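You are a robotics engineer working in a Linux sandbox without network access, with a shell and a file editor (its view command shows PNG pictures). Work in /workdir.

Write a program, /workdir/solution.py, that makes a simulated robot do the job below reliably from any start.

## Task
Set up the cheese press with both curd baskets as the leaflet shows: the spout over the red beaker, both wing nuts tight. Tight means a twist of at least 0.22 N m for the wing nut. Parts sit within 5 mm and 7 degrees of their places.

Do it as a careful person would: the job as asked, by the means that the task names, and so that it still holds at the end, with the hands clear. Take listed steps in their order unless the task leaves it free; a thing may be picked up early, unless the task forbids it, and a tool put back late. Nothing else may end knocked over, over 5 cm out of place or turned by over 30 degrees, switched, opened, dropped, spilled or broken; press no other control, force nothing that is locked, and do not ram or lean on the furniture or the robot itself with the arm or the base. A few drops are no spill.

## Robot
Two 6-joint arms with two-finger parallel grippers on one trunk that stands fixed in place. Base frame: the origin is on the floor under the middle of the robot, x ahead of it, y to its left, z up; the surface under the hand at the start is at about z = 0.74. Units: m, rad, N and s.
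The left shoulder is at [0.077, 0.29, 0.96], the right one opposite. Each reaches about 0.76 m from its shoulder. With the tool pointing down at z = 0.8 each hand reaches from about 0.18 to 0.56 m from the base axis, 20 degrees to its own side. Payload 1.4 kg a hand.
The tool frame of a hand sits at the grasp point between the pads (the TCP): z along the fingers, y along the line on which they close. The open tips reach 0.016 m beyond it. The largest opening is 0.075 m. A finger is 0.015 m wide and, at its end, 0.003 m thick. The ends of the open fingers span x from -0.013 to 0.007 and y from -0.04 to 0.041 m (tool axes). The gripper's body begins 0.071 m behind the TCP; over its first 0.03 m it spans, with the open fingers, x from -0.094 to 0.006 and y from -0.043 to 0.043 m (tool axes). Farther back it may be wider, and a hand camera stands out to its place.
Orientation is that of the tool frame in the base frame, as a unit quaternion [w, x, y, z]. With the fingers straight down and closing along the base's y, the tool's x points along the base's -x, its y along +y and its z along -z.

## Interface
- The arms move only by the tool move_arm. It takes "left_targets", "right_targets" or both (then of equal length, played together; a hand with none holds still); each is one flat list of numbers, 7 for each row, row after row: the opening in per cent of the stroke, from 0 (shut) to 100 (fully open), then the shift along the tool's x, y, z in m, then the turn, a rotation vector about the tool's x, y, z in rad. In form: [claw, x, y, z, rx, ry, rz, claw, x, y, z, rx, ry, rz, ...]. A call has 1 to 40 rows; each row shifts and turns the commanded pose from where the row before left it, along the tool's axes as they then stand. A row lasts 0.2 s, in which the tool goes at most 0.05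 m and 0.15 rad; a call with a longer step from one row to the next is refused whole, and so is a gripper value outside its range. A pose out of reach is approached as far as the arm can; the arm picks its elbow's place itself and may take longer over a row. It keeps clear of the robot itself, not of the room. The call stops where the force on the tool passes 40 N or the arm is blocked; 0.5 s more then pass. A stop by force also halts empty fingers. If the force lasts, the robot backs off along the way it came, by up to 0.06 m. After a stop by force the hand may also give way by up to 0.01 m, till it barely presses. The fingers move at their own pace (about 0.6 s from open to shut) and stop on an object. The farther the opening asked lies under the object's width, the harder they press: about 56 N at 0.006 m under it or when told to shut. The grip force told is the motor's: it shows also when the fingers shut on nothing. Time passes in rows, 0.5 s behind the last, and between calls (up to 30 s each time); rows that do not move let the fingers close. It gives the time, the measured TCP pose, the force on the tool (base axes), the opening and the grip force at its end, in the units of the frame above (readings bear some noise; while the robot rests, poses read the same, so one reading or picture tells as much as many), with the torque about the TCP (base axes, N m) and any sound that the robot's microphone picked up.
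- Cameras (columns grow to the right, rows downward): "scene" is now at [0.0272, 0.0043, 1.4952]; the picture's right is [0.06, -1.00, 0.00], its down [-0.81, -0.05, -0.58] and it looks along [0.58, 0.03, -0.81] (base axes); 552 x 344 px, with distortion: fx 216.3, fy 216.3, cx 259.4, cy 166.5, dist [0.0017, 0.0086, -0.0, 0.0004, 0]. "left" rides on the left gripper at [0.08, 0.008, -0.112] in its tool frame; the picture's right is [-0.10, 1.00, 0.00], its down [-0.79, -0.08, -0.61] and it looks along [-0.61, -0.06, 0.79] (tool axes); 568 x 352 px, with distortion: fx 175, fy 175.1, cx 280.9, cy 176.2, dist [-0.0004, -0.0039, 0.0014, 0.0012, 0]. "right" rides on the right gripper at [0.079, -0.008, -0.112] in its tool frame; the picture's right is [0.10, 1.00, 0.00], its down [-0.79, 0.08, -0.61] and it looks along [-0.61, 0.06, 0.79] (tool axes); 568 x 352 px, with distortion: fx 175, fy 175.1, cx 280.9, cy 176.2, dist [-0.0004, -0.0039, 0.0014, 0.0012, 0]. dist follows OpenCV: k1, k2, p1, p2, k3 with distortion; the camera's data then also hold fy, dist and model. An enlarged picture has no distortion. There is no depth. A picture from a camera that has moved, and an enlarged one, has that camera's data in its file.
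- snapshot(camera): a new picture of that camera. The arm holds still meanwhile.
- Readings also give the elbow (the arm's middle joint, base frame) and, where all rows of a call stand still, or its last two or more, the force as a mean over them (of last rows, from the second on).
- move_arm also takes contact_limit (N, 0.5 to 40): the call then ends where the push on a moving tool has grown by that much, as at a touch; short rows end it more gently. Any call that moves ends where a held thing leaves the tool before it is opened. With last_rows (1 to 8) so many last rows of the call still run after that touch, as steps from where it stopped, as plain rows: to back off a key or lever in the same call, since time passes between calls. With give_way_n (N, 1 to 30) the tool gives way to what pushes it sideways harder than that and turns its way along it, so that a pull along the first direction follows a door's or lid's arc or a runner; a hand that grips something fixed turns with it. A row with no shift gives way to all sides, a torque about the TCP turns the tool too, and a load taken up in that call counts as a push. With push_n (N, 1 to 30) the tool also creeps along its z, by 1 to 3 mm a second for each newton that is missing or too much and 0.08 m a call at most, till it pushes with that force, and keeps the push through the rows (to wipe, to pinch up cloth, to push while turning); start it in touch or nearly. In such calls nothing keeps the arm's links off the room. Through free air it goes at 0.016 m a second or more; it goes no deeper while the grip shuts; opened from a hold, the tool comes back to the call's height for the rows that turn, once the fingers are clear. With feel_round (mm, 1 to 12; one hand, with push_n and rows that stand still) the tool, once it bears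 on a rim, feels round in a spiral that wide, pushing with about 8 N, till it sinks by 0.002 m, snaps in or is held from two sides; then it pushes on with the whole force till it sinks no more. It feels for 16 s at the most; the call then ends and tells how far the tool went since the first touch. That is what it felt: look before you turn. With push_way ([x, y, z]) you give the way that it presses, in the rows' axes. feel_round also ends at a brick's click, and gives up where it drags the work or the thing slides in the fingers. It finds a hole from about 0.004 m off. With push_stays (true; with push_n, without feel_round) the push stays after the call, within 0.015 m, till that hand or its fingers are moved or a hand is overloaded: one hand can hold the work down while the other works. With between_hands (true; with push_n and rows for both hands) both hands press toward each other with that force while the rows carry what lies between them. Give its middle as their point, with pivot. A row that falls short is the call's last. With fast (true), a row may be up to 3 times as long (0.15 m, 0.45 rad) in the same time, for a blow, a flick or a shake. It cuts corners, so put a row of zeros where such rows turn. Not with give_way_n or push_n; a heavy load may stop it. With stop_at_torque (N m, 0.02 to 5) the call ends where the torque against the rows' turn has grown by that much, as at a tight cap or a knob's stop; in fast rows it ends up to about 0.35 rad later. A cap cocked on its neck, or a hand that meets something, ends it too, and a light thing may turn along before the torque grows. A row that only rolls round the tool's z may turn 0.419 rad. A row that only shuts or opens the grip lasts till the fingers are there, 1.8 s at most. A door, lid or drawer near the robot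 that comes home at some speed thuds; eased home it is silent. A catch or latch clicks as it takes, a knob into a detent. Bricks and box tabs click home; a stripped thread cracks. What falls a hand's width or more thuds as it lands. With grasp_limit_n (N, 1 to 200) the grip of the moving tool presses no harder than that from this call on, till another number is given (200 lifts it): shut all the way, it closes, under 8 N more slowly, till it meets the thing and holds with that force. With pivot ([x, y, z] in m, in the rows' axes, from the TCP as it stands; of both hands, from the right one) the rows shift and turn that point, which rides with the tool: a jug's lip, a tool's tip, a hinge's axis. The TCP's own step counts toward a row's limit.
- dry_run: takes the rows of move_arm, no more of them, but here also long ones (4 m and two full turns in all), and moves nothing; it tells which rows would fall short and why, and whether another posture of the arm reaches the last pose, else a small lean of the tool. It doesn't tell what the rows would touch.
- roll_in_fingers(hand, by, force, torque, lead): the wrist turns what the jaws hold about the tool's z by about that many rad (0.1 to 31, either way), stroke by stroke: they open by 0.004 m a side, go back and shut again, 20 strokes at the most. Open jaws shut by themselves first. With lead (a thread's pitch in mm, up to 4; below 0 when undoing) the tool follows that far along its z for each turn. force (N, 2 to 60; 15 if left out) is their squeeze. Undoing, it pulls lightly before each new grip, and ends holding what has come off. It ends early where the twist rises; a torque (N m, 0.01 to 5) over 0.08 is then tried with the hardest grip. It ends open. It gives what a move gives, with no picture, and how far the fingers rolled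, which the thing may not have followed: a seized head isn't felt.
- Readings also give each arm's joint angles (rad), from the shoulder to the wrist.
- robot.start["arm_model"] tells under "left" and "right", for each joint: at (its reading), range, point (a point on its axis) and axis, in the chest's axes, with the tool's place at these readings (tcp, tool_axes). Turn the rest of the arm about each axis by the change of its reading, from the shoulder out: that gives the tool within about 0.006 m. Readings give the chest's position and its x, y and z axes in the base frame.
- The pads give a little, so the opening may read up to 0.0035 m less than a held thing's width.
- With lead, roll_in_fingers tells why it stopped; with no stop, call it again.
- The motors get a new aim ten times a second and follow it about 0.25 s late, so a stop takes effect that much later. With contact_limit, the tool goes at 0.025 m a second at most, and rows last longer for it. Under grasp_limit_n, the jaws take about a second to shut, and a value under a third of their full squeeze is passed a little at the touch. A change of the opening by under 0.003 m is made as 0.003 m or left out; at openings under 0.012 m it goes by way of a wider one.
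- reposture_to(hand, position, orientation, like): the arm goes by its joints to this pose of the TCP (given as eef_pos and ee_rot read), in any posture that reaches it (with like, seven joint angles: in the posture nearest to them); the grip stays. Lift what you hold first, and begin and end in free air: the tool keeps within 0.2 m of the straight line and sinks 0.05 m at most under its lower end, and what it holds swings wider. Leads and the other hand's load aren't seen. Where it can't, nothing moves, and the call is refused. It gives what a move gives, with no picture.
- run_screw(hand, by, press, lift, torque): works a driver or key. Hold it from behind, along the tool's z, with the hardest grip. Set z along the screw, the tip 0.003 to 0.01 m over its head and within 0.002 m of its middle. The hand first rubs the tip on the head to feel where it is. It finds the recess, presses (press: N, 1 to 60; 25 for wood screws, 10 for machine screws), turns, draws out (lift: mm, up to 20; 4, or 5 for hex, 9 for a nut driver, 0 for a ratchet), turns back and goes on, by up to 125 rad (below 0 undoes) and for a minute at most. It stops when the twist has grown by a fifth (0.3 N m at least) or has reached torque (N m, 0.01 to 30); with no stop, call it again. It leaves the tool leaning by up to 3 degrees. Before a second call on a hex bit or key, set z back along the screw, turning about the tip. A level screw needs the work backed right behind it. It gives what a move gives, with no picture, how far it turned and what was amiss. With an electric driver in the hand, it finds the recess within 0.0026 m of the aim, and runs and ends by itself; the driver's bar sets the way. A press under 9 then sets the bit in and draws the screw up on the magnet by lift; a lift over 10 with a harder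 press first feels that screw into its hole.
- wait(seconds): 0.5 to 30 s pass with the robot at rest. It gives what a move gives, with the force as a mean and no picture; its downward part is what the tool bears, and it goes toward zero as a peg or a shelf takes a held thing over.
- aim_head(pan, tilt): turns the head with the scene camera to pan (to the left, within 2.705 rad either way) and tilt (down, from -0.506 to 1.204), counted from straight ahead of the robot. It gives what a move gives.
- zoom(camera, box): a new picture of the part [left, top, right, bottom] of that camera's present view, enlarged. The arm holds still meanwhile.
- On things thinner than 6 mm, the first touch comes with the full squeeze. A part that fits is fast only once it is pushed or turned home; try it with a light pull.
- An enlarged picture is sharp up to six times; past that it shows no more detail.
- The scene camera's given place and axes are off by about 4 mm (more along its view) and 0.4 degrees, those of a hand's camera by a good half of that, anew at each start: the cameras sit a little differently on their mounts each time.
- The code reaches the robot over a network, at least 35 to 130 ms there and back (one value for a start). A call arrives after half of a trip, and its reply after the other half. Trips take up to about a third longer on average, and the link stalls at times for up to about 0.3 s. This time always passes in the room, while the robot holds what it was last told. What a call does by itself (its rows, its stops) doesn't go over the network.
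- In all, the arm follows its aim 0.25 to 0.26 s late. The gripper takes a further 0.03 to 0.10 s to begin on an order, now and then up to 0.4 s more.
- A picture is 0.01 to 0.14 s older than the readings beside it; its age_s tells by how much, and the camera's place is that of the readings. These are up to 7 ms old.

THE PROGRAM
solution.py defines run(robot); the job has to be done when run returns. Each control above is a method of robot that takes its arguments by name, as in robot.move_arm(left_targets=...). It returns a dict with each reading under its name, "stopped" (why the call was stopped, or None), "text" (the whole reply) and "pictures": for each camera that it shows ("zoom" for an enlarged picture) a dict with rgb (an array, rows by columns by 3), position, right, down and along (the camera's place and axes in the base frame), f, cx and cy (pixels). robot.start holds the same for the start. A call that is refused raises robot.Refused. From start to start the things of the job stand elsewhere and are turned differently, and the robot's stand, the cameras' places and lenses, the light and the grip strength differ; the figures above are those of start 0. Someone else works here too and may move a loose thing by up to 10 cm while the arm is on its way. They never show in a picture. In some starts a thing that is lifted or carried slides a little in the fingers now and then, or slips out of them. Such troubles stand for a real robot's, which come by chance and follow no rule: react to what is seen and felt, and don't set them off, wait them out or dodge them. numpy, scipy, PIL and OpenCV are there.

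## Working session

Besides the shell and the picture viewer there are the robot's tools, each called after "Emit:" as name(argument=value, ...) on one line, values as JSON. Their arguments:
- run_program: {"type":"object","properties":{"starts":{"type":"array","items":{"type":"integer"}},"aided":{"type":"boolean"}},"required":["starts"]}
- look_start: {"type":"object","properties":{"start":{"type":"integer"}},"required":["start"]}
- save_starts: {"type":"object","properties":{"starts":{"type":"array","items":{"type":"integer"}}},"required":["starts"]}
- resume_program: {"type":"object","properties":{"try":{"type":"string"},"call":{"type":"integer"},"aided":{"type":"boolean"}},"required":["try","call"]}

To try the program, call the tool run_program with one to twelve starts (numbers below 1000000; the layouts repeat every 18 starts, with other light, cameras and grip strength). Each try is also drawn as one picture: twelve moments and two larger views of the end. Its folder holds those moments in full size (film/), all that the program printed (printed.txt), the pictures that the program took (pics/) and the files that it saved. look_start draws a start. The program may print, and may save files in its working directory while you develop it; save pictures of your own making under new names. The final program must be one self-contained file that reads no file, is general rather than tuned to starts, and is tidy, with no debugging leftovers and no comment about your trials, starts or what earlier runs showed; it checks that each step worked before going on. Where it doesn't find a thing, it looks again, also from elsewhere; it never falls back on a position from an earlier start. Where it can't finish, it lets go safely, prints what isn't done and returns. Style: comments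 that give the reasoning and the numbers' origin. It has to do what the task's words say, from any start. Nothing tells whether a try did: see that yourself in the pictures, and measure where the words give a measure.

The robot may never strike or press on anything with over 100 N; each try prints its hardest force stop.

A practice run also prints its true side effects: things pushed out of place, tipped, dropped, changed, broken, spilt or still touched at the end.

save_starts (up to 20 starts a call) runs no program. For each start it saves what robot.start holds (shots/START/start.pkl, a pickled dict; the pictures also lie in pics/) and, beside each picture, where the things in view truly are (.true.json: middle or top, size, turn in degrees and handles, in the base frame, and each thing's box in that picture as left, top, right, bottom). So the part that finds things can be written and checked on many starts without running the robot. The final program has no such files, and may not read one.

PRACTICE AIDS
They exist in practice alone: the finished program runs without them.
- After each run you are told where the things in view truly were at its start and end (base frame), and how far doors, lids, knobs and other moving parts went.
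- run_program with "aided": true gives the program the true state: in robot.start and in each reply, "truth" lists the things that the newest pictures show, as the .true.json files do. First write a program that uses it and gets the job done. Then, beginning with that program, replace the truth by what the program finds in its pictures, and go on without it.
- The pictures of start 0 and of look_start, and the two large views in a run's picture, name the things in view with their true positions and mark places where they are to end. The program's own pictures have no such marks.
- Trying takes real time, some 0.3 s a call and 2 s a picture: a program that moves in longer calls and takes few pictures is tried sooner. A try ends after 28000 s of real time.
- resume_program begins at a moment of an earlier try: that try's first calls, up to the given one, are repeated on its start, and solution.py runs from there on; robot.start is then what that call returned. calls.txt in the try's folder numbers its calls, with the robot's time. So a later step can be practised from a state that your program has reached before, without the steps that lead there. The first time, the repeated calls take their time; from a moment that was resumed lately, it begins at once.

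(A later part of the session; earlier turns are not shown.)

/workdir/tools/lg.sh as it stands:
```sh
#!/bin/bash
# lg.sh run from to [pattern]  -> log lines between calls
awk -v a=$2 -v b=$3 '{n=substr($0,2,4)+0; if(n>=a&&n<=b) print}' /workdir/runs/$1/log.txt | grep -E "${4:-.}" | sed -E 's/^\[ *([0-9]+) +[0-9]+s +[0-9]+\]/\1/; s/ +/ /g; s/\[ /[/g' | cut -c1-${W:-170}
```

Emit:
run_program(starts=[84,85,86,87,88,89,90,91,92,93,94,95], aided=true)

```text
start 84: the program ran to its end; ended at 1832 s after 1715 calls; force stops 0; side effects: none; picture: runs/044_start84/film.png
truly, at the start (base frame, m): press base middle [0.469, 0.103, 0.851], turned -9.0 degrees; whey beaker middle [0.266, 0.124, 0.756], turned 55.0 degrees; spouted tray middle [0.323, -0.116, 0.749], turned -92.0 degrees; drip plate middle [0.541, -0.119, 0.752], turned -90.0 degrees; curd basket middle [0.355, 0.326, 0.766], turned 96.0 degrees; wooden follower middle [0.291, 0.499, 0.756], turned -62.0 degrees; curd basket middle [0.483, 0.357, 0.766], turned -107.0 degrees; wooden follower middle [0.46, 0.566, 0.756], turned 50.0 degrees; press bar middle [0.425, -0.275, 0.749], turned -1.0 degrees; steel washer middle [0.42, -0.218, 0.757], turned -90.0 degrees; steel washer middle [0.467, -0.218, 0.757], turned -90.0 degrees; wing nut middle [0.481, -0.404, 0.748], turned -131.0 degrees; wing nut middle [0.288, -0.351, 0.748], turned 44.0 degrees; parts board middle [0.395, -0.218, 0.748], turned -90.0 degrees
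truly, at the end (base frame, m): press base middle [0.469, 0.103, 0.851], turned -9.0 degrees; whey beaker middle [0.46, 0.046, 0.779], turned 25.0 degrees; spouted tray middle [0.472, 0.117, 0.807], turned -12.0 degrees; drip plate middle [0.474, 0.126, 0.866], turned -91.0 degrees; curd basket middle [0.474, 0.126, 0.827], turned 114.0 degrees; wooden follower middle [0.474, 0.127, 0.845], turned -111.0 degrees; curd basket middle [0.475, 0.127, 0.891], turned -134.0 degrees; wooden follower middle [0.475, 0.127, 0.909], turned 11.0 degrees; press bar middle [0.474, 0.126, 0.934], turned -9.0 degrees; steel washer middle [0.56, 0.112, 0.944], turned -44.0 degrees; steel washer middle [0.386, 0.141, 0.943], turned -109.0 degrees; wing nut middle [0.56, 0.113, 0.956], turned -114.0 degrees; wing nut middle [0.387, 0.141, 0.956], turned -69.0 degrees
Trouble: the left arm was stopped in row 5 (left hand): the held thing left the tool; the commanded pose is now the measured one.
The press is set up.

start 85: the program ran to its end; ended at 1961 s after 1914 calls; force stops 0; side effects: none; picture: runs/044_start85/film.png
truly, at the start (base frame, m): press base middle [0.535, 0.074, 0.851], turned 0.0 degrees; whey beaker middle [0.336, -0.101, 0.756], turned 20.0 degrees; spouted tray middle [0.455, -0.156, 0.749], turned 102.0 degrees; drip plate middle [0.682, -0.137, 0.752], turned 129.0 degrees; curd basket middle [0.412, 0.261, 0.766], turned 156.0 degrees; wooden follower middle [0.42, 0.398, 0.756], turned 160.0 degrees; curd basket middle [0.683, 0.29, 0.766], turned -97.0 degrees; wooden follower middle [0.664, 0.454, 0.756], turned 7.0 degrees; press bar middle [0.447, -0.475, 0.749], turned 176.0 degrees; steel washer middle [0.502,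 -0.269, 0.757], turned -91.0 degrees; steel washer middle [0.549, -0.27, 0.757], turned -91.0 degrees; wing nut middle [0.68, -0.313, 0.748], turned 103.0 degrees; wing nut middle [0.332, -0.276, 0.748], turned -112.0 degrees; parts board middle [0.477, -0.269, 0.748], turned -91.0 degrees
truly, at the end (base frame, m): press base middle [0.499, 0.075, 0.851], turned -6.0 degrees; whey beaker middle [0.492, 0.016, 0.779], turned -16.0 degrees; spouted tray middle [0.502, 0.088, 0.807], turned -6.0 degrees; drip plate middle [0.504, 0.097, 0.866], turned 154.0 degrees; curd basket middle [0.503, 0.097, 0.827], turned 143.0 degrees; wooden follower middle [0.503, 0.097, 0.845], turned 163.0 degrees; curd basket middle [0.504, 0.096, 0.891], turned -127.0 degrees; wooden follower middle [0.503, 0.096, 0.909], turned -31.0 degrees; press bar middle [0.502, 0.098, 0.934], turned 174.0 degrees; steel washer middle [0.589, 0.089, 0.944], turned -124.0 degrees; steel washer middle [0.414, 0.108, 0.943], turned -108.0 degrees; wing nut middle [0.414, 0.108, 0.956], turned 168.0 degrees; wing nut middle [0.589, 0.09, 0.956], turned 53.0 degrees
Trouble: the wing nut has slid too far in the fingers.
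The press is set up.

start 86: the program ran to its end; ended at 1718 s after 1567 calls; force stops 0; side effects: none; picture: runs/044_start86/film.png
truly, at the start (base frame, m): press base middle [0.379, 0.195, 0.851], turned -90.0 degrees; whey beaker middle [0.233, 0.275, 0.756], turned -50.0 degrees; spouted tray middle [0.263, -0.004, 0.749], turned -92.0 degrees; drip plate middle [0.502, -0.013, 0.752], turned -98.0 degrees; curd basket middle [0.251, 0.436, 0.766], turned 164.0 degrees; wooden follower middle [0.257, 0.568, 0.756], turned -156.0 degrees; curd basket middle [0.482, 0.416, 0.766], turned 30.0 degrees; wooden follower middle [0.391, 0.59, 0.756], turned 10.0 degrees; press bar middle [0.477, -0.271, 0.749], turned 121.0 degrees; steel washer middle [0.309, -0.118, 0.757], turned -94.0 degrees; steel washer middle [0.356, -0.121, 0.757], turned -94.0 degrees; wing nut middle [0.201, -0.188, 0.748], turned -79.0 degrees; wing nut middle [0.231, 0.131, 0.748], turned -7.0 degrees; parts board middle [0.284, -0.116, 0.748], turned -94.0 degrees
truly, at the end (base frame, m): press base middle [0.38, 0.196, 0.851], turned -90.0 degrees; whey beaker middle [0.321, 0.195, 0.779], turned -21.0 degrees; spouted tray middle [0.395, 0.196, 0.807], turned -90.0 degrees; drip plate middle [0.402, 0.196, 0.866], turned -77.0 degrees; curd basket middle [0.403, 0.197, 0.827], turned 180.0 degrees; wooden follower middle [0.403, 0.196, 0.845], turned 154.0 degrees; curd basket middle [0.404, 0.195, 0.891], turned -46.0 degrees; wooden follower middle [0.404, 0.195, 0.909], turned -51.0 degrees; press bar middle [0.404, 0.197, 0.934], turned 90.0 degrees; steel washer middle [0.404, 0.285, 0.944], turned -23.0 degrees; steel washer middle [0.404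, 0.109, 0.943], turned -44.0 degrees; wing nut middle [0.404, 0.108, 0.956], turned 88.0 degrees; wing nut middle [0.404, 0.284, 0.956], turned 75.0 degrees
The press is set up.

start 87: the program ran to its end; ended at 2282 s after 2192 calls; force stops 0; side effects: none; picture: runs/044_start87/film.png
truly, at the start (base frame, m): press base middle [0.465, 0.16, 0.851], turned -88.0 degrees; whey beaker middle [0.286, 0.47, 0.756], turned -174.0 degrees; spouted tray middle [0.347, -0.063, 0.749], turned -100.0 degrees; drip plate middle [0.625, -0.057, 0.752], turned -98.0 degrees; curd basket middle [0.387, 0.359, 0.766], turned -100.0 degrees; wooden follower middle [0.29, 0.579, 0.756], turned 70.0 degrees; curd basket middle [0.511, 0.386, 0.766], turned -177.0 degrees; wooden follower middle [0.5, 0.589, 0.756], turned -18.0 degrees; press bar middle [0.537, -0.318, 0.749], turned -104.0 degrees; steel washer middle [0.364, -0.176, 0.757], turned -81.0 degrees; steel washer middle [0.411, -0.169, 0.757], turned -81.0 degrees; wing nut middle [0.47, -0.046, 0.748], turned 108.0 degrees; wing nut middle [0.279, 0.069, 0.748], turned -25.0 degrees; parts board middle [0.34, -0.18, 0.748], turned -81.0 degrees; leaflet middle [0.695, 0.28, 0.873], turned -86.0 degrees
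truly, at the end (base frame, m): press base middle [0.465, 0.16, 0.851], turned -88.0 degrees; whey beaker middle [0.406, 0.158, 0.779], turned 98.0 degrees; spouted tray middle [0.478, 0.161, 0.807], turned -88.0 degrees; drip plate middle [0.489, 0.16, 0.866], turned -89.0 degrees; curd basket middle [0.488, 0.159, 0.827], turned -138.0 degrees; wooden follower middle [0.489, 0.16, 0.845], turned 11.0 degrees; curd basket middle [0.49, 0.16, 0.891], turned 103.0 degrees; wooden follower middle [0.49, 0.159, 0.909], turned -66.0 degrees; press bar middle [0.489, 0.161, 0.934], turned 91.0 degrees; steel washer middle [0.487, 0.249, 0.943], turned -23.0 degrees; steel washer middle [0.491, 0.073, 0.944], turned -53.0 degrees; wing nut middle [0.487, 0.249, 0.956], turned -118.0 degrees; wing nut middle [0.492, 0.073, 0.956], turned -118.0 degrees
Trouble: the washer does not go into its place.
The press is set up.

start 88: the program ran to its end; ended at 1800 s after 1638 calls; force stops 0; side effects: none; picture: runs/044_start88/film.png
truly, at the start (base frame, m): press base middle [0.495, 0.032, 0.851], turned 4.0 degrees; whey beaker middle [0.286, 0.049, 0.756], turned -23.0 degrees; spouted tray middle [0.303, -0.157, 0.749], turned -84.0 degrees; drip plate middle [0.459, -0.155, 0.752], turned -177.0 degrees; curd basket middle [0.304, 0.227, 0.766], turned -7.0 degrees; wooden follower middle [0.359, 0.384, 0.756], turned -135.0 degrees; curd basket middle [0.426, 0.245, 0.766], turned -92.0 degrees; wooden follower middle [0.565, 0.255, 0.756], turned 6.0 degrees; press bar middle [0.382, -0.427, 0.749], turned 23.0 degrees; steel washer middle [0.425, -0.289, 0.757], turned -71.0 degrees; steel washer middle [0.469, -0.273, 0.757], turned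 -71.0 degrees; wing nut middle [0.609, -0.236, 0.748], turned 96.0 degrees; wing nut middle [0.259, -0.319, 0.748], turned 27.0 degrees; parts board middle [0.401, -0.297, 0.748], turned -71.0 degrees
truly, at the end (base frame, m): press base middle [0.463, 0.04, 0.851], turned -3.0 degrees; whey beaker middle [0.461, -0.02, 0.779], turned -20.0 degrees; spouted tray middle [0.464, 0.052, 0.806], turned -3.0 degrees; drip plate middle [0.463, 0.063, 0.867], turned -141.0 degrees; curd basket middle [0.465, 0.062, 0.891], turned 79.0 degrees; wooden follower middle [0.465, 0.064, 0.845], turned -107.0 degrees; curd basket middle [0.464, 0.064, 0.827], turned -68.0 degrees; wooden follower middle [0.465, 0.063, 0.909], turned -18.0 degrees; press bar middle [0.465, 0.064, 0.934], turned -3.0 degrees; steel washer middle [0.552, 0.058, 0.944], turned 14.0 degrees; steel washer middle [0.377, 0.069, 0.944], turned 21.0 degrees; wing nut middle [0.377, 0.068, 0.956], turned 74.0 degrees; wing nut middle [0.552, 0.059, 0.957], turned -162.0 degrees
Trouble: the tray is not where it was.
The press is set up.

start 89: the program ran to its end; ended at 1867 s after 1695 calls; force stops 0; side effects: none; picture: runs/044_start89/film.png
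truly, at the start (base frame, m): press base middle [0.372, 0.165, 0.851], turned -91.0 degrees; whey beaker middle [0.212, 0.256, 0.756], turned 18.0 degrees; spouted tray middle [0.281, -0.057, 0.749], turned -76.0 degrees; drip plate middle [0.492, -0.051, 0.752], turned -100.0 degrees; curd basket middle [0.264, 0.377, 0.766], turned -151.0 degrees; wooden follower middle [0.278, 0.542, 0.756], turned -35.0 degrees; curd basket middle [0.418, 0.379, 0.766], turned -79.0 degrees; wooden follower middle [0.468, 0.573, 0.756], turned 8.0 degrees; press bar middle [0.373, -0.363, 0.749], turned 133.0 degrees; steel washer middle [0.37, -0.168, 0.757], turned -90.0 degrees; steel washer middle [0.417, -0.168, 0.757], turned -90.0 degrees; wing nut middle [0.192, -0.221, 0.748], turned 149.0 degrees; wing nut middle [0.33, -0.22, 0.748], turned 13.0 degrees; parts board middle [0.345, -0.168, 0.748], turned -90.0 degrees
truly, at the end (base frame, m): press base middle [0.372, 0.165, 0.851], turned -91.0 degrees; whey beaker middle [0.313, 0.167, 0.779], turned -13.0 degrees; spouted tray middle [0.387, 0.165, 0.806], turned -91.0 degrees; drip plate middle [0.399, 0.163, 0.867], turned -78.0 degrees; curd basket middle [0.398, 0.165, 0.891], turned 14.0 degrees; wooden follower middle [0.398, 0.163, 0.845], turned -48.0 degrees; curd basket middle [0.398, 0.162, 0.827], turned -8.0 degrees; wooden follower middle [0.398, 0.166, 0.909], turned -23.0 degrees; press bar middle [0.396, 0.164, 0.934], turned -92.0 degrees; steel washer middle [0.398, 0.253, 0.944], turned -44.0 degrees; steel washer middle [0.394, 0.077, 0.944], turned -121.0 degrees; wing nut middle [0.394, 0.077, 0.957], turned -106.0 degrees; wing nut middle [0.398, 0.253, 0.957], turned 95.0 degrees
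Trouble: the basket is not where it was.
Trouble: the fingers missed the wing nut.
The press is set up.

start 90: the program ran to its end; ended at 1763 s after 1512 calls; force stops 0; side effects: none; picture: runs/044_start90/film.png
truly, at the start (base frame, m): press base middle [0.414, 0.154, 0.851], turned 92.0 degrees; whey beaker middle [0.192, 0.127, 0.756], turned -53.0 degrees; spouted tray middle [0.247, -0.07, 0.749], turned -87.0 degrees; drip plate middle [0.447, -0.055, 0.752], turned -87.0 degrees; curd basket middle [0.268, 0.376, 0.766], turned 147.0 degrees; wooden follower middle [0.269, 0.523, 0.756], turned 83.0 degrees; curd basket middle [0.433, 0.396, 0.766], turned 158.0 degrees; wooden follower middle [0.464, 0.53, 0.756], turned 156.0 degrees; press bar middle [0.336, -0.303, 0.749], turned 12.0 degrees; steel washer middle [0.341, -0.194, 0.757], turned -102.0 degrees; steel washer middle [0.387, -0.204, 0.757], turned -102.0 degrees; wing nut middle [0.536, -0.1, 0.748], turned 101.0 degrees; wing nut middle [0.232, -0.17, 0.756], turned 33.0 degrees; parts board middle [0.317, -0.188, 0.748], turned -102.0 degrees
truly, at the end (base frame, m): press base middle [0.414, 0.154, 0.851], turned 92.0 degrees; whey beaker middle [0.473, 0.156, 0.779], turned -91.0 degrees; spouted tray middle [0.401, 0.154, 0.806], turned 92.0 degrees; drip plate middle [0.39, 0.153, 0.867], turned -79.0 degrees; curd basket middle [0.391, 0.154, 0.891], turned -57.0 degrees; wooden follower middle [0.39, 0.153, 0.845], turned 65.0 degrees; curd basket middle [0.39, 0.152, 0.827], turned 65.0 degrees; wooden follower middle [0.39, 0.153, 0.909], turned 148.0 degrees; press bar middle [0.39, 0.154, 0.934], turned 92.0 degrees; steel washer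 middle [0.386, 0.242, 0.944], turned -3.0 degrees; steel washer middle [0.392, 0.065, 0.944], turned -140.0 degrees; wing nut middle [0.386, 0.241, 0.956], turned 88.0 degrees; wing nut middle [0.393, 0.066, 0.957], turned 0.0 degrees
Trouble: the right arm was stopped in row 20 (right hand): the held thing left the tool; the commanded pose is now the measured one.
The press is set up.

start 91: the program ran to its end; ended at 2251 s after 2200 calls; force stops 0; side effects: none; picture: runs/044_start91/film.png
truly, at the start (base frame, m): press base middle [0.451, 0.06, 0.851], turned -175.0 degrees; whey beaker middle [0.286, 0.012, 0.756], turned -163.0 degrees; spouted tray middle [0.297, -0.145, 0.749], turned -156.0 degrees; drip plate middle [0.519, -0.15, 0.752], turned -104.0 degrees; curd basket middle [0.287, 0.241, 0.766], turned 110.0 degrees; wooden follower middle [0.28, 0.418, 0.756], turned -92.0 degrees; curd basket middle [0.488, 0.248, 0.766], turned 9.0 degrees; wooden follower middle [0.559, 0.427, 0.756], turned -32.0 degrees; press bar middle [0.548, -0.377, 0.749], turned -176.0 degrees; steel washer middle [0.36, -0.291, 0.757], turned -93.0 degrees; steel washer middle [0.407, -0.293, 0.757], turned -93.0 degrees; wing nut middle [0.492, -0.257, 0.748], turned -90.0 degrees; wing nut middle [0.312, -0.288, 0.759], turned -93.0 degrees; parts board middle [0.335, -0.29, 0.748], turned -93.0 degrees
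truly, at the end (base frame, m): press base middle [0.455, 0.071, 0.851], turned 179.0 degrees; whey beaker middle [0.455, 0.13, 0.779], turned 18.0 degrees; spouted tray middle [0.455, 0.058, 0.807], turned 180.0 degrees; drip plate middle [0.454, 0.047, 0.866], turned -147.0 degrees; curd basket middle [0.455, 0.047, 0.827], turned -133.0 degrees; wooden follower middle [0.454, 0.047, 0.845], turned 87.0 degrees; curd basket middle [0.453, 0.047, 0.891], turned 5.0 degrees; wooden follower middle [0.453, 0.047, 0.909], turned -73.0 degrees; press bar middle [0.455, 0.047, 0.934], turned 179.0 degrees; steel washer middle [0.366, 0.048, 0.943], turned -118.0 degrees; steel washer middle [0.542, 0.046, 0.944], turned -130.0 degrees; wing nut middle [0.366, 0.048, 0.956], turned 43.0 degrees; wing nut middle [0.542, 0.046, 0.956], turned 45.0 degrees
The press is set up.

start 92: the program ran to its end; ended at 1875 s after 1610 calls; force stops 0; side effects: none; picture: runs/044_start92/film.png
truly, at the start (base frame, m): press base middle [0.368, 0.137, 0.851], turned 178.0 degrees; whey beaker middle [0.335, 0.47, 0.756], turned 92.0 degrees; spouted tray middle [0.239, -0.052, 0.749], turned -98.0 degrees; drip plate middle [0.421, -0.04, 0.752], turned -86.0 degrees; curd basket middle [0.361, 0.315, 0.766], turned 88.0 degrees; wooden follower middle [0.247, 0.615, 0.756], turned -179.0 degrees; curd basket middle [0.464, 0.475, 0.766], turned -121.0 degrees; wooden follower middle [0.514, 0.318, 0.756], turned -112.0 degrees; press bar middle [0.424, -0.355, 0.749], turned 6.0 degrees; steel washer middle [0.373, -0.194, 0.757], turned -92.0 degrees; steel washer middle [0.42, -0.196, 0.757], turned -92.0 degrees; wing nut middle [0.187,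 0.05, 0.748], turned 147.0 degrees; wing nut middle [0.591, -0.121, 0.748], turned -75.0 degrees; parts board middle [0.348, -0.193, 0.748], turned -92.0 degrees
truly, at the end (base frame, m): press base middle [0.368, 0.138, 0.851], turned 178.0 degrees; whey beaker middle [0.37, 0.197, 0.779], turned 50.0 degrees; spouted tray middle [0.367, 0.125, 0.807], turned 178.0 degrees; drip plate middle [0.368, 0.112, 0.866], turned -101.0 degrees; curd basket middle [0.368, 0.113, 0.827], turned 73.0 degrees; wooden follower middle [0.368, 0.113, 0.845], turned 69.0 degrees; curd basket middle [0.367, 0.113, 0.891], turned 180.0 degrees; wooden follower middle [0.368, 0.113, 0.909], turned 156.0 degrees; press bar middle [0.367, 0.114, 0.934], turned -2.0 degrees; steel washer middle [0.455, 0.111, 0.944], turned -29.0 degrees; steel washer middle [0.279, 0.117, 0.943], turned -102.0 degrees; wing nut middle [0.279, 0.118, 0.956], turned -35.0 degrees; wing nut middle [0.455, 0.111, 0.956], turned 132.0 degrees
The press is set up.

start 93: the program ran to its end; ended at 1900 s after 1752 calls; force stops 0; side effects: none; picture: runs/044_start93/film.png
truly, at the start (base frame, m): press base middle [0.505, 0.175, 0.851], turned 89.0 degrees; whey beaker middle [0.309, 0.168, 0.756], turned -13.0 degrees; spouted tray middle [0.344, -0.066, 0.749], turned -85.0 degrees; drip plate middle [0.575, -0.042, 0.752], turned -128.0 degrees; curd basket middle [0.325, 0.278, 0.766], turned 147.0 degrees; wooden follower middle [0.311, 0.425, 0.756], turned 173.0 degrees; curd basket middle [0.46, 0.368, 0.766], turned -91.0 degrees; wooden follower middle [0.511, 0.544, 0.756], turned -16.0 degrees; press bar middle [0.433, -0.304, 0.749], turned -157.0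 degrees; steel washer middle [0.456, -0.187, 0.757], turned -99.0 degrees; steel washer middle [0.502, -0.194, 0.757], turned -99.0 degrees; wing nut middle [0.298, -0.193, 0.748], turned -86.0 degrees; wing nut middle [0.607, -0.166, 0.748], turned -25.0 degrees; parts board middle [0.431, -0.183, 0.748], turned -99.0 degrees
truly, at the end (base frame, m): press base middle [0.505, 0.175, 0.851], turned 90.0 degrees; whey beaker middle [0.564, 0.175, 0.779], turned 87.0 degrees; spouted tray middle [0.492, 0.175, 0.806], turned 89.0 degrees; drip plate middle [0.484, 0.176, 0.867], turned -122.0 degrees; curd basket middle [0.484, 0.175, 0.891], turned 82.0 degrees; wooden follower middle [0.482, 0.175, 0.845], turned 92.0 degrees; curd basket middle [0.483, 0.175, 0.827], turned -161.0 degrees; wooden follower middle [0.483, 0.174, 0.909], turned -67.0 degrees; press bar middle [0.482, 0.176, 0.934], turned 89.0 degrees; steel washer middle [0.483, 0.263, 0.944], turned -11.0 degrees; steel washer middle [0.48, 0.087, 0.944], turned -122.0 degrees; wing nut middle [0.481, 0.087, 0.956], turned 60.0 degrees; wing nut middle [0.482, 0.263, 0.957], turned -73.0 degrees
The press is set up.

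start 94: the program ran to its end; ended at 1702 s after 1646 calls; force stops 1, the hardest at 41 N; side effects: none; picture: runs/044_start94/film.png
truly, at the start (base frame, m): press base middle [0.481, 0.145, 0.851], turned -85.0 degrees; whey beaker middle [0.255, 0.089, 0.756], turned 176.0 degrees; spouted tray middle [0.319, -0.055, 0.749], turned -90.0 degrees; drip plate middle [0.559, -0.06, 0.752], turned 14.0 degrees; curd basket middle [0.267, 0.265, 0.766], turned -120.0 degrees; wooden follower middle [0.314, 0.55, 0.756], turned 14.0 degrees; curd basket middle [0.569, 0.356, 0.766], turned 31.0 degrees; wooden follower middle [0.433, 0.453, 0.756], turned 78.0 degrees; press bar middle [0.311, -0.31, 0.749], turned 54.0 degrees; steel washer middle [0.42, -0.168, 0.757], turned -90.0 degrees; steel washer middle [0.467, -0.168, 0.757], turned -90.0 degrees; wing nut middle [0.213, -0.029, 0.748], turned 90.0 degrees; wing nut middle [0.258, -0.152, 0.748], turned -60.0 degrees; parts board middle [0.395, -0.168, 0.748], turned -90.0 degrees
truly, at the end (base frame, m): press base middle [0.481, 0.146, 0.851], turned -85.0 degrees; whey beaker middle [0.423, 0.141, 0.779], turned -88.0 degrees; spouted tray middle [0.495, 0.148, 0.807], turned -85.0 degrees; drip plate middle [0.505, 0.148, 0.866], turned 33.0 degrees; curd basket middle [0.505, 0.148, 0.827], turned 95.0 degrees; wooden follower middle [0.505, 0.147, 0.845], turned -53.0 degrees; curd basket middle [0.503, 0.148, 0.891], turned 27.0 degrees; wooden follower middle [0.503, 0.147, 0.909], turned 52.0 degrees; press bar middle [0.505, 0.148, 0.934], turned -85.0 degrees; steel washer middle [0.496, 0.236, 0.943], turned -12.0 degrees; steel washer middle [0.512, 0.06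, 0.944], turned -87.0 degrees; wing nut middle [0.513, 0.06, 0.956], turned 65.0 degrees; wing nut middle [0.497, 0.236, 0.956], turned 166.0 degrees
Trouble: the follower is not where it was.
Trouble: the left arm was stopped in row 1 (left hand): the held thing left the tool; the commanded pose is now the measured one.
Trouble: the left arm was stopped in row 2 (left hand): the force on the tool passed its limit at 41 N (the readings are from after the stop); the commanded pose is now the measured one.
The press is set up.

start 95: the program ran to its end; ended at 1853 s after 1723 calls; force stops 0; side effects: none; picture: runs/044_start95/film.png
truly, at the start (base frame, m): press base middle [0.444, 0.059, 0.851], turned 89.0 degrees; whey beaker middle [0.593, 0.113, 0.756], turned -152.0 degrees; spouted tray middle [0.404, -0.16, 0.749], turned -87.0 degrees; drip plate middle [0.638, -0.062, 0.752], turned -112.0 degrees; curd basket middle [0.41, 0.289, 0.766], turned -93.0 degrees; wooden follower middle [0.431, 0.435, 0.756], turned 109.0 degrees; curd basket middle [0.566, 0.293, 0.766], turned -111.0 degrees; wooden follower middle [0.673, 0.436, 0.756], turned 65.0 degrees; press bar middle [0.485, -0.335, 0.749], turned 3.0 degrees; steel washer middle [0.484, -0.269, 0.757], turned -90.0 degrees; steel washer middle [0.531, -0.269, 0.757], turned -90.0 degrees; wing nut middle [0.574, -0.205, 0.748], turned -151.0 degrees; wing nut middle [0.624, -0.271, 0.748], turned -153.0 degrees; parts board middle [0.459, -0.269, 0.748], turned -90.0 degrees
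truly, at the end (base frame, m): press base middle [0.443, 0.058, 0.851], turned 88.0 degrees; whey beaker middle [0.503, 0.055, 0.779], turned -124.0 degrees; spouted tray middle [0.431, 0.058, 0.807], turned 88.0 degrees; drip plate middle [0.421, 0.06, 0.866], turned -95.0 degrees; curd basket middle [0.419, 0.059, 0.827], turned -150.0 degrees; wooden follower middle [0.42, 0.06, 0.845], turned 68.0 degrees; curd basket middle [0.419, 0.06, 0.891], turned -168.0 degrees; wooden follower middle [0.419, 0.06, 0.909], turned 13.0 degrees; press bar middle [0.42, 0.06, 0.934], turned 88.0 degrees; steel washer middle [0.423, 0.147, 0.944], turned 26.0 degrees; steel washer middle [0.417, -0.029, 0.943], turned -122.0 degrees; wing nut middle [0.422, 0.147, 0.956], turned 116.0 degrees; wing nut middle [0.416, -0.029, 0.956], turned -4.0 degrees
Trouble: the wing nut is not seen where it was let go.
Trouble: the wing nut is not where it was.
The press is set up.
```

```bash
cd /workdir
ls runs/044_start89 | head -20 | tr '\n' ' '; echo; for s in 84 85 86 87 88 89 90 91 92 93 94 95; do echo "== $s $(tail -1 runs/044_start$s/log.txt)"; grep "tight True" runs/044_start$s/log.txt | cut -c1-130; done
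```

```text
calls.txt cp0008.pkl cp0114.pkl cp0157.pkl cp0212.pkl cp0241.pkl cp0298.pkl cp0353.pkl cp0488.pkl cp0554.pkl cp0607.pkl cp0699.pkl cp0755.pkl cp0813.pkl cp1155.pkl cp1229.pkl cp1599.pkl cp1673.pkl film film.png 
== 84 [1715  1832s 2777] END cpu 115 MB 299
[1586  1702s 2523] stroke turned 6 tight True span 110 last [0.34 0.37 0.26 0.18 0.11 0.71] | est-true [ 2.   1.9 -0.3] true [0.38
[1690  1804s 2744] stroke turned 24 tight True span 110 last [0.2  0.21 0.14 0.2  0.2  0.89] | est-true [ 0.7 -0.6 -1.3] true [0.5
[1709  1824s 2770] stroke turned 8 tight True span 110 last [0.14 0.2  0.2  0.89 0.46 0.68] | est-true [0.4 0.7 0.2] true [0.387, 
== 85 [1914  1961s 2964] END cpu 117 MB 299
[1752  1805s 2609] stroke turned 56 tight True span 110 last [0.37 0.26 0.19 0.04 0.24 0.62] | est-true [0.5 1.2 0.8] true [0.414,
[1878  1927s 2909] stroke turned 40 tight True span 110 last [0.31 0.27 0.2  0.3  0.22 0.64] | est-true [-0.   0.8  0.7] true [0.5
[1908  1953s 2957] stroke turned 40 tight True span 110 last [0.3  0.26 0.17 0.02 0.27 0.98] | est-true [0.9 1.7 0.9] true [0.414,
== 86 [1567  1718s 2604] END cpu 113 MB 299
[1449  1599s 2441] stroke turned 6 tight True span 110 last [0.19 0.11 0.48 0.42 0.43 0.71] | est-true [ 0.4 -2.   0. ] true [0.40
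[1536  1683s 2579] stroke turned 6 tight True span 110 last [0.48 0.47 0.42 0.38 0.34 0.58] | est-true [ 0.6 -0.2  0.1] true [0.40
[1561  1709s 2598] stroke turned 6 tight True span 110 last [0.47 0.42 0.38 0.34 0.58 0.7 ] | est-true [ 0.8 -1.  -0.3] true [0.40
== 87 [2192  2282s 3291] END cpu 119 MB 337
[2041  2136s 3017] stroke turned 48 tight True span 110 last [0.17 0.18 0.16 0.19 0.22 0.59] | est-true [-0.3  2.  -0.2] true [0.4
[2154  2243s 3252] stroke turned 12 tight True span 110 last [0.22 0.07 0.26 0.17 0.19 0.74] | est-true [-1.2  1.4  0.2] true [0.4
[2181  2270s 3282] stroke turned 8 tight True span 110 last [0.26 0.17 0.19 0.74 0.3  0.62] | est-true [-0.9  0.7 -0.2] true [0.48
== 88 [1638  1799s 2683] END cpu 114 MB 338
[1493  1658s 2447] stroke turned 12 tight True span 110 last [0.23 0.29 0.35 0.3  0.53 0.65] | est-true [1.2 4.3 1.4] true [0.376,
[1613  1772s 2652] stroke turned 110 tight True span 110 last [0.3  0.4  0.46 0.24 0.29 0.59] | est-true [ 0.3  3.1 -1.2] true [0.
[1632  1792s 2676] stroke turned 6 tight True span 110 last [0.4  0.46 0.24 0.29 0.59 0.65] | est-true [-0.4  3.9  2.1] true [0.37
== 89 [1695  1867s 2688] END cpu 122 MB 306
[1596  1767s 2539] stroke turned 12 tight True span 110 last [0.26 0.24 0.28 0.38 0.44 0.69] | est-true [ 1.3 -2.9 -0.4] true [0.3
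[1668  1835s 2655] stroke turned 96 tight True span 110 last [0.44 0.44 0.4  0.43 0.42 0.57] | est-true [ 0.4 -3.7 -1.2] true [0.3
[1687  1857s 2680] stroke turned 8 tight True span 110 last [0.4  0.43 0.42 0.57 0.55 0.63] | est-true [ 0.5 -4.2 -0.5] true [0.39
== 90 [1512  1763s 2591] END cpu 131 MB 303
[1376  1628s 2392] stroke turned 6 tight True span 110 last [0.3  0.26 0.47 0.46 0.48 0.58] | est-true [ 0.4 -1.8  0.3] true [0.38
[1485  1731s 2568] stroke turned 26 tight True span 110 last [0.08 0.43 0.44 0.46 0.4  0.59] | est-true [ 1.6 -2.5 -0.5] true [0.3
[1507  1755s 2586] stroke turned 6 tight True span 110 last [0.43 0.44 0.46 0.4  0.59 0.58] | est-true [ 0.7 -1.8  0.5] true [0.38
== 91 [2200  2251s 4236] END cpu 116 MB 308
[1403  1513s 2385] stroke turned 30 tight True span 110 last [0.16 0.14 0.23 0.16 0.17 0.81] | est-true [0.2 0.2 0.1] true [0.363,
[1544  1645s 2604] stroke turned 38 tight True span 110 last [0.18 0.19 0.05 0.27 0.48 0.88] | est-true [-1.2 -1.5  0.4] true [0.5
[1816  1896s 3310] stroke turned 6 tight True span 110 last [ 0.02  0.12  0.07 -0.01  0.03  0.72] | est-true [ 2.1  4.3 -0.6] true
[1863  1940s 3427] stroke turned 12 tight True span 110 last [0.16 0.17 0.18 0.13 0.12 0.67] | est-true [-0.  -0.  -1.5] true [0.5
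[2162  2208s 4152] stroke turned 6 tight True span 110 last [0.12 0.04 0.11 0.09 0.11 0.68] | est-true [ 1.4  1.5 -0.2] true [0.36
[2191  2239s 4222] stroke turned 14 tight True span 110 last [0.09 0.11 0.68 0.14 0.45 0.59] | est-true [ 0.9 -0.2 -1.4] true [0.5
== 92 [1610  1875s 2822] END cpu 123 MB 299
[1475  1735s 2544] stroke turned 66 tight True span 110 last [0.37 0.23 0.22 0.05 0.44 0.59] | est-true [1.2 6.3 0.8] true [0.279,
[1581  1843s 2765] stroke turned 96 tight True span 110 last [0.29 0.21 0.15 0.04 0.21 0.65] | est-true [ 0.4  5.9 -0.2] true [0.4
[1604  1867s 2815] stroke turned 40 tight True span 110 last [0.27 0.26 0.17 0.07 0.24 0.87] | est-true [0.8 5.8 1. ] true [0.279,
== 93 [1752  1900s 2713] END cpu 133 MB 293
[1604  1756s 2489] stroke turned 26 tight True span 110 last [0.33 0.26 0.3  0.33 0.55 0.63] | est-true [ -0.9 -12.    0.6] true [
[1728  1871s 2686] stroke turned 28 tight True span 110 last [0.32 0.27 0.41 0.43 0.46 0.62] | est-true [ -0.3 -12.4  -0.8] true [
[1747  1891s 2707] stroke turned 6 tight True span 110 last [0.27 0.41 0.43 0.46 0.62 0.66] | est-true [ -1.7 -12.    0.1] true [0
== 94 [1646  1702s 2655] END cpu 123 MB 316
[1511  1577s 2465] stroke turned 82 tight True span 110 last [0.14 0.08 0.44 0.44 0.54 0.71] | est-true [-0.3  1.3 -1.3] true [0.4
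[1607  1665s 2612] stroke turned 18 tight True span 110 last [0.24 0.21 0.16 0.23 0.18 0.59] | est-true [-0.8  2.5 -0.3] true [0.5
[1635  1691s 2647] stroke turned 42 tight True span 110 last [0.19 0.11 0.18 0.52 0.48 0.61] | est-true [-0.8  1.3 -0.8] true [0.4
== 95 [1723  1853s 2763] END cpu 104 MB 283
[1609  1721s 2544] stroke turned 6 tight True span 110 last [0.29 0.33 0.21 0.17 0.03 0.76] | est-true [-0.2 -4.3  1.3] true [0.41
[1696  1813s 2726] stroke turned 90 tight True span 110 last [0.28 0.13 0.12 0.43 0.47 0.75] | est-true [-0.2 -2.   1.5] true [0.4
[1718  1844s 2756] stroke turned 6 tight True span 110 last [0.13 0.12 0.43 0.47 0.75 0.65] | est-true [-0.5 -2.3  1.5] true [0.41
```

```bash
cd /workdir; grep -n "TROUBLE\|SOUND\|STOPPED" runs/044_start*/log.txt | cut -c1-230
```

```text
runs/044_start84/log.txt:278:[ 393   383s  483] STOPPED stopped in row 5 (left hand): the held thing left the tool; the commanded pose is now the measured one
runs/044_start84/log.txt:279:[ 393   383s  483] !! TROUBLE the left arm was stopped in row 5 (left hand): the held thing left the tool; the commanded pose is now the measured one @ send:227 < send:178 < follow:256 < travel:255 < s
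runs/044_start84/log.txt:1243:[1674  1788s 2714] STOPPED ["left hand out of reach, approached as far as the arm can: row 1 (row 1: the arm can't take that pose from this posture; short by 0.0 m and 0.052 rad)"]
runs/044_start85/log.txt:799:[1164  1176s 1634] !! TROUBLE the wing nut has slid too far in the fingers @ arrival:223 < set_down:348 < move:300
runs/044_start87/log.txt:562:[1036   976s 1287] !! TROUBLE the washer does not go into its place @ set_down:379 < move:300
runs/044_start88/log.txt:86:[ 151   180s  227] !! TROUBLE the tray is not where it was @ pick_up:315 < move:299
runs/044_start89/log.txt:128:[ 217   235s  305] !! TROUBLE the basket is not where it was @ pick_up:315 < move:299
runs/044_start89/log.txt:857:[1214  1299s 1835] !! TROUBLE the fingers missed the wing nut @ pick_up:322 < move:299
runs/044_start90/log.txt:472:[ 663   711s  903] STOPPED stopped in row 20 (right hand): the held thing left the tool; the commanded pose is now the measured one
runs/044_start90/log.txt:473:[ 663   711s  903] SOUND heard: thud
runs/044_start90/log.txt:474:[ 663   711s  903] !! TROUBLE the right arm was stopped in row 20 (right hand): the held thing left the tool; the commanded pose is now the measured one @ send:227 < send:178 < follow:256 < travel:255 
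runs/044_start90/log.txt:1087:[1365  1615s 2380] STOPPED ["left hand out of reach, approached as far as the arm can: row 1 (row 1: the arm can't take that pose from this posture; short by 0.0 m and 0.052 rad)"]
runs/044_start94/log.txt:156:[ 215   228s  304] !! TROUBLE the follower is not where it was @ pick_up:315 < move:299
runs/044_start94/log.txt:486:[ 646   595s  819] STOPPED stopped in row 1 (left hand): the held thing left the tool; the commanded pose is now the measured one
runs/044_start94/log.txt:487:[ 646   595s  819] !! TROUBLE the left arm was stopped in row 1 (left hand): the held thing left the tool; the commanded pose is now the measured one @ send:227 < send:178 < follow:256 < sweep:267 < gl
runs/044_start94/log.txt:824:[1014  1043s 1513] STOPPED stopped in row 2 (left hand): the force on the tool passed its limit at 41 N (the readings are from after the stop); the commanded pose is now the measured one
runs/044_start94/log.txt:825:[1014  1043s 1513] !! TROUBLE the left arm was stopped in row 2 (left hand): the force on the tool passed its limit at 41 N (the readings are from after the stop); the commanded pose is now the measure
runs/044_start95/log.txt:520:[ 844   818s 1095] STOPPED stopped in row 3 (right hand): the held thing left the tool; the commanded pose is now the measured one
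runs/044_start95/log.txt:523:[ 847   821s 1099] !! TROUBLE the wing nut is not seen where it was let go @ let_go:400 < let_go:166 < set_down:378 < move:300
runs/044_start95/log.txt:765:[1098  1159s 1621] !! TROUBLE the wing nut is not where it was @ pick_up:315 < move:299
```

```bash
cd /workdir; grep -n "stroke\|bite\|>> screw" runs/044_start91/log.txt | awk -F'[][]' '{print}' | sed 's/span 110 //; s/est-true.*true/T/' | cut -d: -f2- | awk '{n=$0; sub(/^\[ */,"",n); split(n,a," "); if (a[1]>1340 && a[1]<1900) print}' | cut -c1-170
```

```text
[1341  1458s 2272] bite at 29 play 0 width 42.8
[1357  1472s 2312] stroke turned 81 tight False last [0.18 0.19 0.12 0.18 0.19 0.13] | T [0.363, 0.032, 0.956] tilt 0 yaw 169.0
[1367  1482s 2321] bite at 12 play 36 width 15.3
[1386  1499s 2365] stroke turned 98 tight False last [0.19 0.07 0.21 0.2  0.2  0.16] | T [0.363, 0.032, 0.956] tilt 0 yaw 70.0
[1396  1507s 2372] bite at 28 play 0 width 42.8
[1403  1513s 2385] stroke turned 30 tight True last [0.16 0.14 0.23 0.16 0.17 0.81] | T [0.363, 0.033, 0.956] tilt 0 yaw 47.0
[1406  1516s 2388] >> screw wing nut True
[1425  1534s 2400] bite at 33 play 0 width 42.8
[1440  1548s 2437] stroke turned 77 tight False last [0.21 0.21 0.12 0.15 0.18 0.15] | T [0.538, 0.044, 0.958] tilt 0 yaw 5.0
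[1452  1559s 2452] bite at 11 play 36 width 15.4
[1471  1577s 2490] stroke turned 99 tight False last [0.23 0.21 0.23 0.21 0.22 0.14] | T [0.538, 0.044, 0.957] tilt 0 yaw -102.0
[1481  1586s 2498] bite at 34 play 0 width 42.8
[1496  1601s 2533] stroke turned 76 tight False last [0.23 0.17 0.07 0.23 0.17 0.2 ] | T [0.539, 0.044, 0.957] tilt 0 yaw -173.0
[1506  1610s 2541] bite at 8 play 36 width 15.4
[1525  1629s 2578] stroke turned 102 tight False last [0.23 0.18 0.15 0.22 0.25 0.18] | T [0.539, 0.045, 0.957] tilt 0 yaw 82.0
[1535  1638s 2586] bite at 30 play 0 width 42.8
[1544  1645s 2604] stroke turned 38 tight True last [0.18 0.19 0.05 0.27 0.48 0.88] | T [0.539, 0.045, 0.956] tilt 0 yaw 50.0
[1547  1648s 2606] >> screw wing nut True
[1566  1666s 2640] bite at 67 play 0 width 0.0
[1576  1676s 2663] stroke turned 43 tight False last [0.13 0.14 0.12 0.17 0.1  0.08] | T [0.363, 0.033, 0.956] tilt 0 yaw 47.0
[1586  1689s 2699] bite at 67 play 0 width 24.6
[1597  1699s 2732] stroke turned 43 tight False last [0.05 0.04 0.   0.06 0.03 0.03] | T [0.363, 0.033, 0.956] tilt 0 yaw 58.0
[1607  1708s 2756] bite at 56 play 0 width 0.0
[1619  1719s 2790] stroke turned 54 tight False last [0.05 0.06 0.09 0.07 0.02 0.03] | T [0.363, 0.036, 0.956] tilt 0 yaw 49.0
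[1629  1727s 2814] bite at 64 play 0 width 0.0
[1639  1737s 2841] stroke turned 46 tight False last [-0.01  0.02  0.01  0.01  0.07  0.09] | T [0.363, 0.037, 0.956] tilt 0 yaw 47.0
[1649  1745s 2866] bite at 67 play 0 width 0.0
[1659  1755s 2893] stroke turned 43 tight False last [-0.04  0.05  0.04  0.06  0.05  0.  ] | T [0.364, 0.038, 0.956] tilt 0 yaw 46.0
[1669  1763s 2916] bite at 68 play 0 width 0.0
[1679  1773s 2941] stroke turned 42 tight False last [0.08 0.09 0.05 0.07 0.01 0.01] | T [0.364, 0.039, 0.956] tilt 0 yaw 46.0
[1689  1782s 2965] bite at 68 play 0 width 0.0
[1699  1791s 2992] stroke turned 42 tight False last [0.01 0.05 0.07 0.07 0.06 0.02] | T [0.364, 0.04, 0.956] tilt 0 yaw 46.0
[1711  1801s 3020] bite at 68 play 0 width 0.0
[1721  1810s 3050] stroke turned 42 tight False last [0.1  0.04 0.06 0.16 0.05 0.05] | T [0.364, 0.04, 0.956] tilt 0 yaw 48.0
[1731  1818s 3079] bite at 66 play 0 width 0.0
[1741  1828s 3108] stroke turned 44 tight False last [ 0.04 -0.08 -0.03  0.05  0.09 -0.01] | T [0.364, 0.04, 0.956] tilt 0 yaw 49.0
[1751  1837s 3135] bite at 64 play 0 width 0.0
[1761  1847s 3164] stroke turned 46 tight False last [0.04 0.02 0.06 0.01 0.07 0.04] | T [0.365, 0.041, 0.956] tilt 0 yaw 47.0
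[1771  1855s 3190] bite at 66 play 0 width 0.0
[1781  1865s 3217] stroke turned 44 tight False last [0.01 0.05 0.05 0.01 0.04 0.03] | T [0.365, 0.042, 0.956] tilt 0 yaw 48.0
[1793  1874s 3246] bite at 66 play 0 width 0.0
[1803  1884s 3274] stroke turned 44 tight False last [ 0.05  0.02  0.12  0.07 -0.01  0.03] | T [0.365, 0.043, 0.956] tilt 0 yaw 45.0
[1813  1893s 3300] bite at 69 play 0 width 42.8
[1816  1896s 3310] stroke turned 6 tight True last [ 0.02  0.12  0.07 -0.01  0.03  0.72] | T [0.365, 0.043, 0.956] tilt 0 yaw 44.0
[1819  1899s 3319] >> screw wing nut True
[1838  1916s 3364] bite at 60 play 0 width 0.0
[1849  1928s 3403] stroke turned 50 tight False last [0.14 0.1  0.16 0.17 0.18 0.13] | T [0.542, 0.045, 0.956] tilt 0 yaw 51.0
[1859  1936s 3417] bite at 62 play 0 width 43.0
[1863  1940s 3427] stroke turned 12 tight True last [0.16 0.17 0.18 0.13 0.12 0.67] | T [0.542, 0.045, 0.956] tilt 0 yaw 46.0
[1868  1944s 3431] >> screw wing nut True
[1887  1961s 3473] bite at 61 play 0 width 0.0
[1898  1971s 3503] stroke turned 49 tight False last [0.12 0.05 0.07 0.1  0.08 0.09] | T [0.366, 0.044, 0.956] tilt 0 yaw 44.0
```

```bash
cd /workdir; W=190 tools/lg.sh 044_start91 1526 1600; W=190 tools/lg.sh 044_start91 1803 1816
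```

```text
1526 fit left wing nut n=223 sc=0.77 d=[0.3 0.6 0.3] [-0.1 -0.3 15.2] chi=1.8 sig=[1.4 1.1 1.3]
1526 fit left wing nut n=277 sc=0.78 d=[-0. 0.9 0.4] [0.1 -0.2 -14.2] chi=1.7 sig=[1.4 1.2 1.3]
1526 fit left wing nut n=215 sc=0.52 d=[1. -0. -0.2] [0.1 -0.4 4.1] chi=1.5 sig=[1.2 1.4 1.3]
1526 fit left wing nut n=277 sc=0.78 d=[-0. 0.9 0.4] [0.1 -0.1 -14.2] chi=1.7 sig=[1.4 1.2 1.3]
1526 fit left bar n=254 sc=0.85 d=[1.3 -0.3 -0.3] [0.2 0.4 -0. ] chi=2.9 sig=[0.6 0.6 0.5]
1526 fit left press n=33 sc=0.87 d=[0. -0. 0.] [0. -0. -0.] chi=0.2 sig=[0.7 0.8 0.3]
1534 settle left miss [-0. -3.9 2.1] 0.18
1535 grip left 0.0 -> 42.8 57.9N
1535 bite at 30 play 0 width 42.8
1543 grip left 58.0 -> 57.8 0.0N
1544 stroke turned 38 tight True span 110 last [0.18 0.19 0.05 0.27 0.48 0.88] | est-true [-1.2 -1.5 0.4] true [0.539, 0.045, 0.956] tilt 0 yaw 50.0
1545 fit left wing nut n=230 sc=0.75 d=[0.7 1.3 0.3] [-0.5 0. -33. ] chi=3.6 sig=[1.3 1.1 1.2]
1545 fit left wing nut n=218 sc=0.51 d=[0.8 1.4 0.3] [0.2 0.1 -8.9] chi=1.9 sig=[1.1 1.3 1.2]
1545 fit left wing nut n=238 sc=0.50 d=[-0.3 1.8 0.8] [0.1 -0.3 -6.9] chi=2.0 sig=[1.1 1.3 1.2]
1545 fit left wing nut n=246 sc=0.75 d=[0.3 1.4 0.5] [-0.5 0.2 26.5] chi=3.2 sig=[1.2 1.2 1.2]
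1545 fit left wing nut n=217 sc=0.81 d=[0.5 1.3 0.4] [-0.5 0. -3.1] chi=1.5 sig=[1.3 1.1 1.2]
1545 fit left wing nut n=217 sc=0.81 d=[0.4 1.3 0.5] [-0.6 0. -3.2] chi=1.6 sig=[1.3 1.1 1.2]
1545 fit left bar n=251 sc=0.82 d=[0.5 0. -0.4] [0.3 0.2 -0.1] chi=1.9 sig=[0.5 0.6 0.5]
1545 fit left press n=34 sc=0.90 d=[0.2 0. 0.2] [-0. -0. -0.] chi=1.0 sig=[0.7 0.9 0.3]
1546 grip left 58.0 -> 57.8 0.0N
1547 >> screw wing nut True
1547 CHECKPOINT cp1547 call 1547
1547 >> fill wing nut
1548 travel left to [0.363 0.051 0.999] q [-0.7 0.42 -0.36 -0.33 0.04 0.33]
1549 fit left wing nut n=254 sc=0.78 d=[-0.9 -4.1 -1.8] [0.1 -0.8 1.9] chi=3.5 sig=[1.2 1.3 1.1]
1549 fit left wing nut n=247 sc=0.74 d=[-0.8 -4.2 -1.9] [0. -0.9 -28. ] chi=4.6 sig=[1.4 1.2 1.1]
1549 fit left wing nut n=254 sc=0.78 d=[-0.9 -4.1 -1.8] [0.1 -0.8 1.9] chi=3.5 sig=[1.2 1.3 1.1]
1549 fit left bar n=297 sc=0.90 d=[0.2 0.4 -1.5] [-0.2 -0.5 0.8] chi=3.9 sig=[0.5 0.8 0.6]
1549 fit left press n=93 sc=0.87 d=[-0.3 0.1 0.1] [0. 0.2 0. ] chi=2.0 sig=[0.7 0.8 0.4]
1556 settle left miss [-1.2 -13.5 -17.1] 1.21
1557 fit left wing nut n=248 sc=0.78 d=[-0.5 -1.5 -1.7] [0. -0.3 0.5] chi=2.8 sig=[0.9 1. 0.8]
1557 fit left wing nut n=255 sc=0.69 d=[-0.6 -1.5 -1.6] [0.1 -0.4 -29.3] chi=3.9 sig=[0.9 0.9 0.8]
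1557 fit left wing nut n=253 sc=0.52 d=[-1.7 -0.1 0.4] [-0. -0. 28.1] chi=3.6 sig=[0.9 1. 0.8]
1557 fit left wing nut n=248 sc=0.78 d=[-0.5 -1.5 -1.7] [0. -0.3 0.5] chi=2.8 sig=[0.9 1. 0.8]
1557 fit left bar n=317 sc=0.89 d=[0.5 -0.9 -1.8] [-0.5 0. -0. ] chi=4.1 sig=[0.4 0.5 0.6]
1557 fit left press n=53 sc=0.80 d=[-0.3 -1. 0.1] [-0.3 0.1 -0. ] chi=2.1 sig=[0.6 0.7 0.4]
1565 settle left miss [-6.1 -11.2 -19. ] 2.50
1566 grip left 0.0 -> 0.0 44.5N
1566 bite at 67 play 0 width 0.0
1575 grip left 58.0 -> 58.0 0.0N
1576 stroke turned 43 tight False span 110 last [0.13 0.14 0.12 0.17 0.1 0.08] | est-true [-1.2 -0.9 -0.1] true [0.363, 0.033, 0.956] tilt 0 yaw 47.0
1577 fit left wing nut n=229 sc=0.67 d=[2.5 3.9 -0.2] [-0.1 0. 0.1] chi=4.0 sig=[1.2 1.3 1. ]
1577 fit left wing nut n=229 sc=0.67 d=[2.5 3.9 -0.2] [-0.1 0.1 0.1] chi=4.0 sig=[1.2 1.3 1. ]
1577 fit left bar n=311 sc=0.86 d=[0.6 1. -0.6] [0.1 -0.3 0.6] chi=2.7 sig=[0.5 0.6 0.7]
1577 fit left press n=87 sc=0.76 d=[-0.8 0.2 -0.1] [0. 0.3 -0.2] chi=2.1 sig=[0.8 0.8 0.5]
1585 settle left miss [19.4 7.6 -9.5] 7.29
1586 grip left 0.0 -> 24.6 57.7N
1586 bite at 67 play 0 width 24.6
1596 grip left 58.0 -> 57.6 0.0N
1597 stroke turned 43 tight False span 110 last [0.05 0.04 0. 0.06 0.03 0.03] | est-true [0.7 0.9 -0.1] true [0.363, 0.033, 0.956] tilt 0 yaw 58.0
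1598 fit left wing nut n=223 sc=0.63 d=[1.8 4.2 -1.1] [-0.1 -0.1 10.2] chi=4.3 sig=[1.2 1.2 1. ]
1598 fit left wing nut n=218 sc=0.65 d=[1.8 4.1 -1.2] [-0.1 -0.1 -19.4] chi=4.5 sig=[1.2 1.2 1. ]
1598 fit left wing nut n=218 sc=0.64 d=[1.8 4.1 -1.2] [-0.1 -0.2 -19.5] chi=4.5 sig=[1.2 1.2 1. ]
1598 fit left bar n=257 sc=0.87 d=[0.4 1.1 -0.1] [0.9 -0.4 0.4] chi=3.4 sig=[0.5 0.6 0.7]
1598 fit left press n=89 sc=0.64 d=[-0.3 0.5 -0.1] [0.1 0.1 -0.1] chi=2.0 sig=[0.8 0.8 0.5]
1803 stroke turned 44 tight False span 110 last [0.05 0.02 0.12 0.07 -0.01 0.03] | est-true [1.9 2.9 -0.4] true [0.365, 0.043, 0.956] tilt 0 yaw 45.0
1804 fit left wing nut n=191 sc=0.76 d=[0.4 2.4 -0.4] [0. 0. -3.1] chi=2.1 sig=[1.1 1.2 1. ]
1804 fit left wing nut n=191 sc=0.76 d=[0.4 2.4 -0.4] [0. 0. -3.1] chi=2.1 sig=[1.1 1.2 1. ]
1804 fit left bar n=263 sc=0.87 d=[0.1 0.2 0.4] [0.3 -0.4 0. ] chi=1.6 sig=[0.5 0.6 0.7]
1804 fit left press n=71 sc=0.74 d=[0.1 0.2 -0.1] [0. -0. -0.] chi=0.6 sig=[0.8 0.8 0.5]
1812 settle left miss [-2.3 -3.4 2.5] 0.75
1813 grip left 0.0 -> 42.8 58.1N
1813 bite at 69 play 0 width 42.8
1815 grip left 58.0 -> 58.0 1.1N
1816 stroke turned 6 tight True span 110 last [0.02 0.12 0.07 -0.01 0.03 0.72] | est-true [2.1 4.3 -0.6] true [0.365, 0.043, 0.956] tilt 0 yaw 44.0
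```

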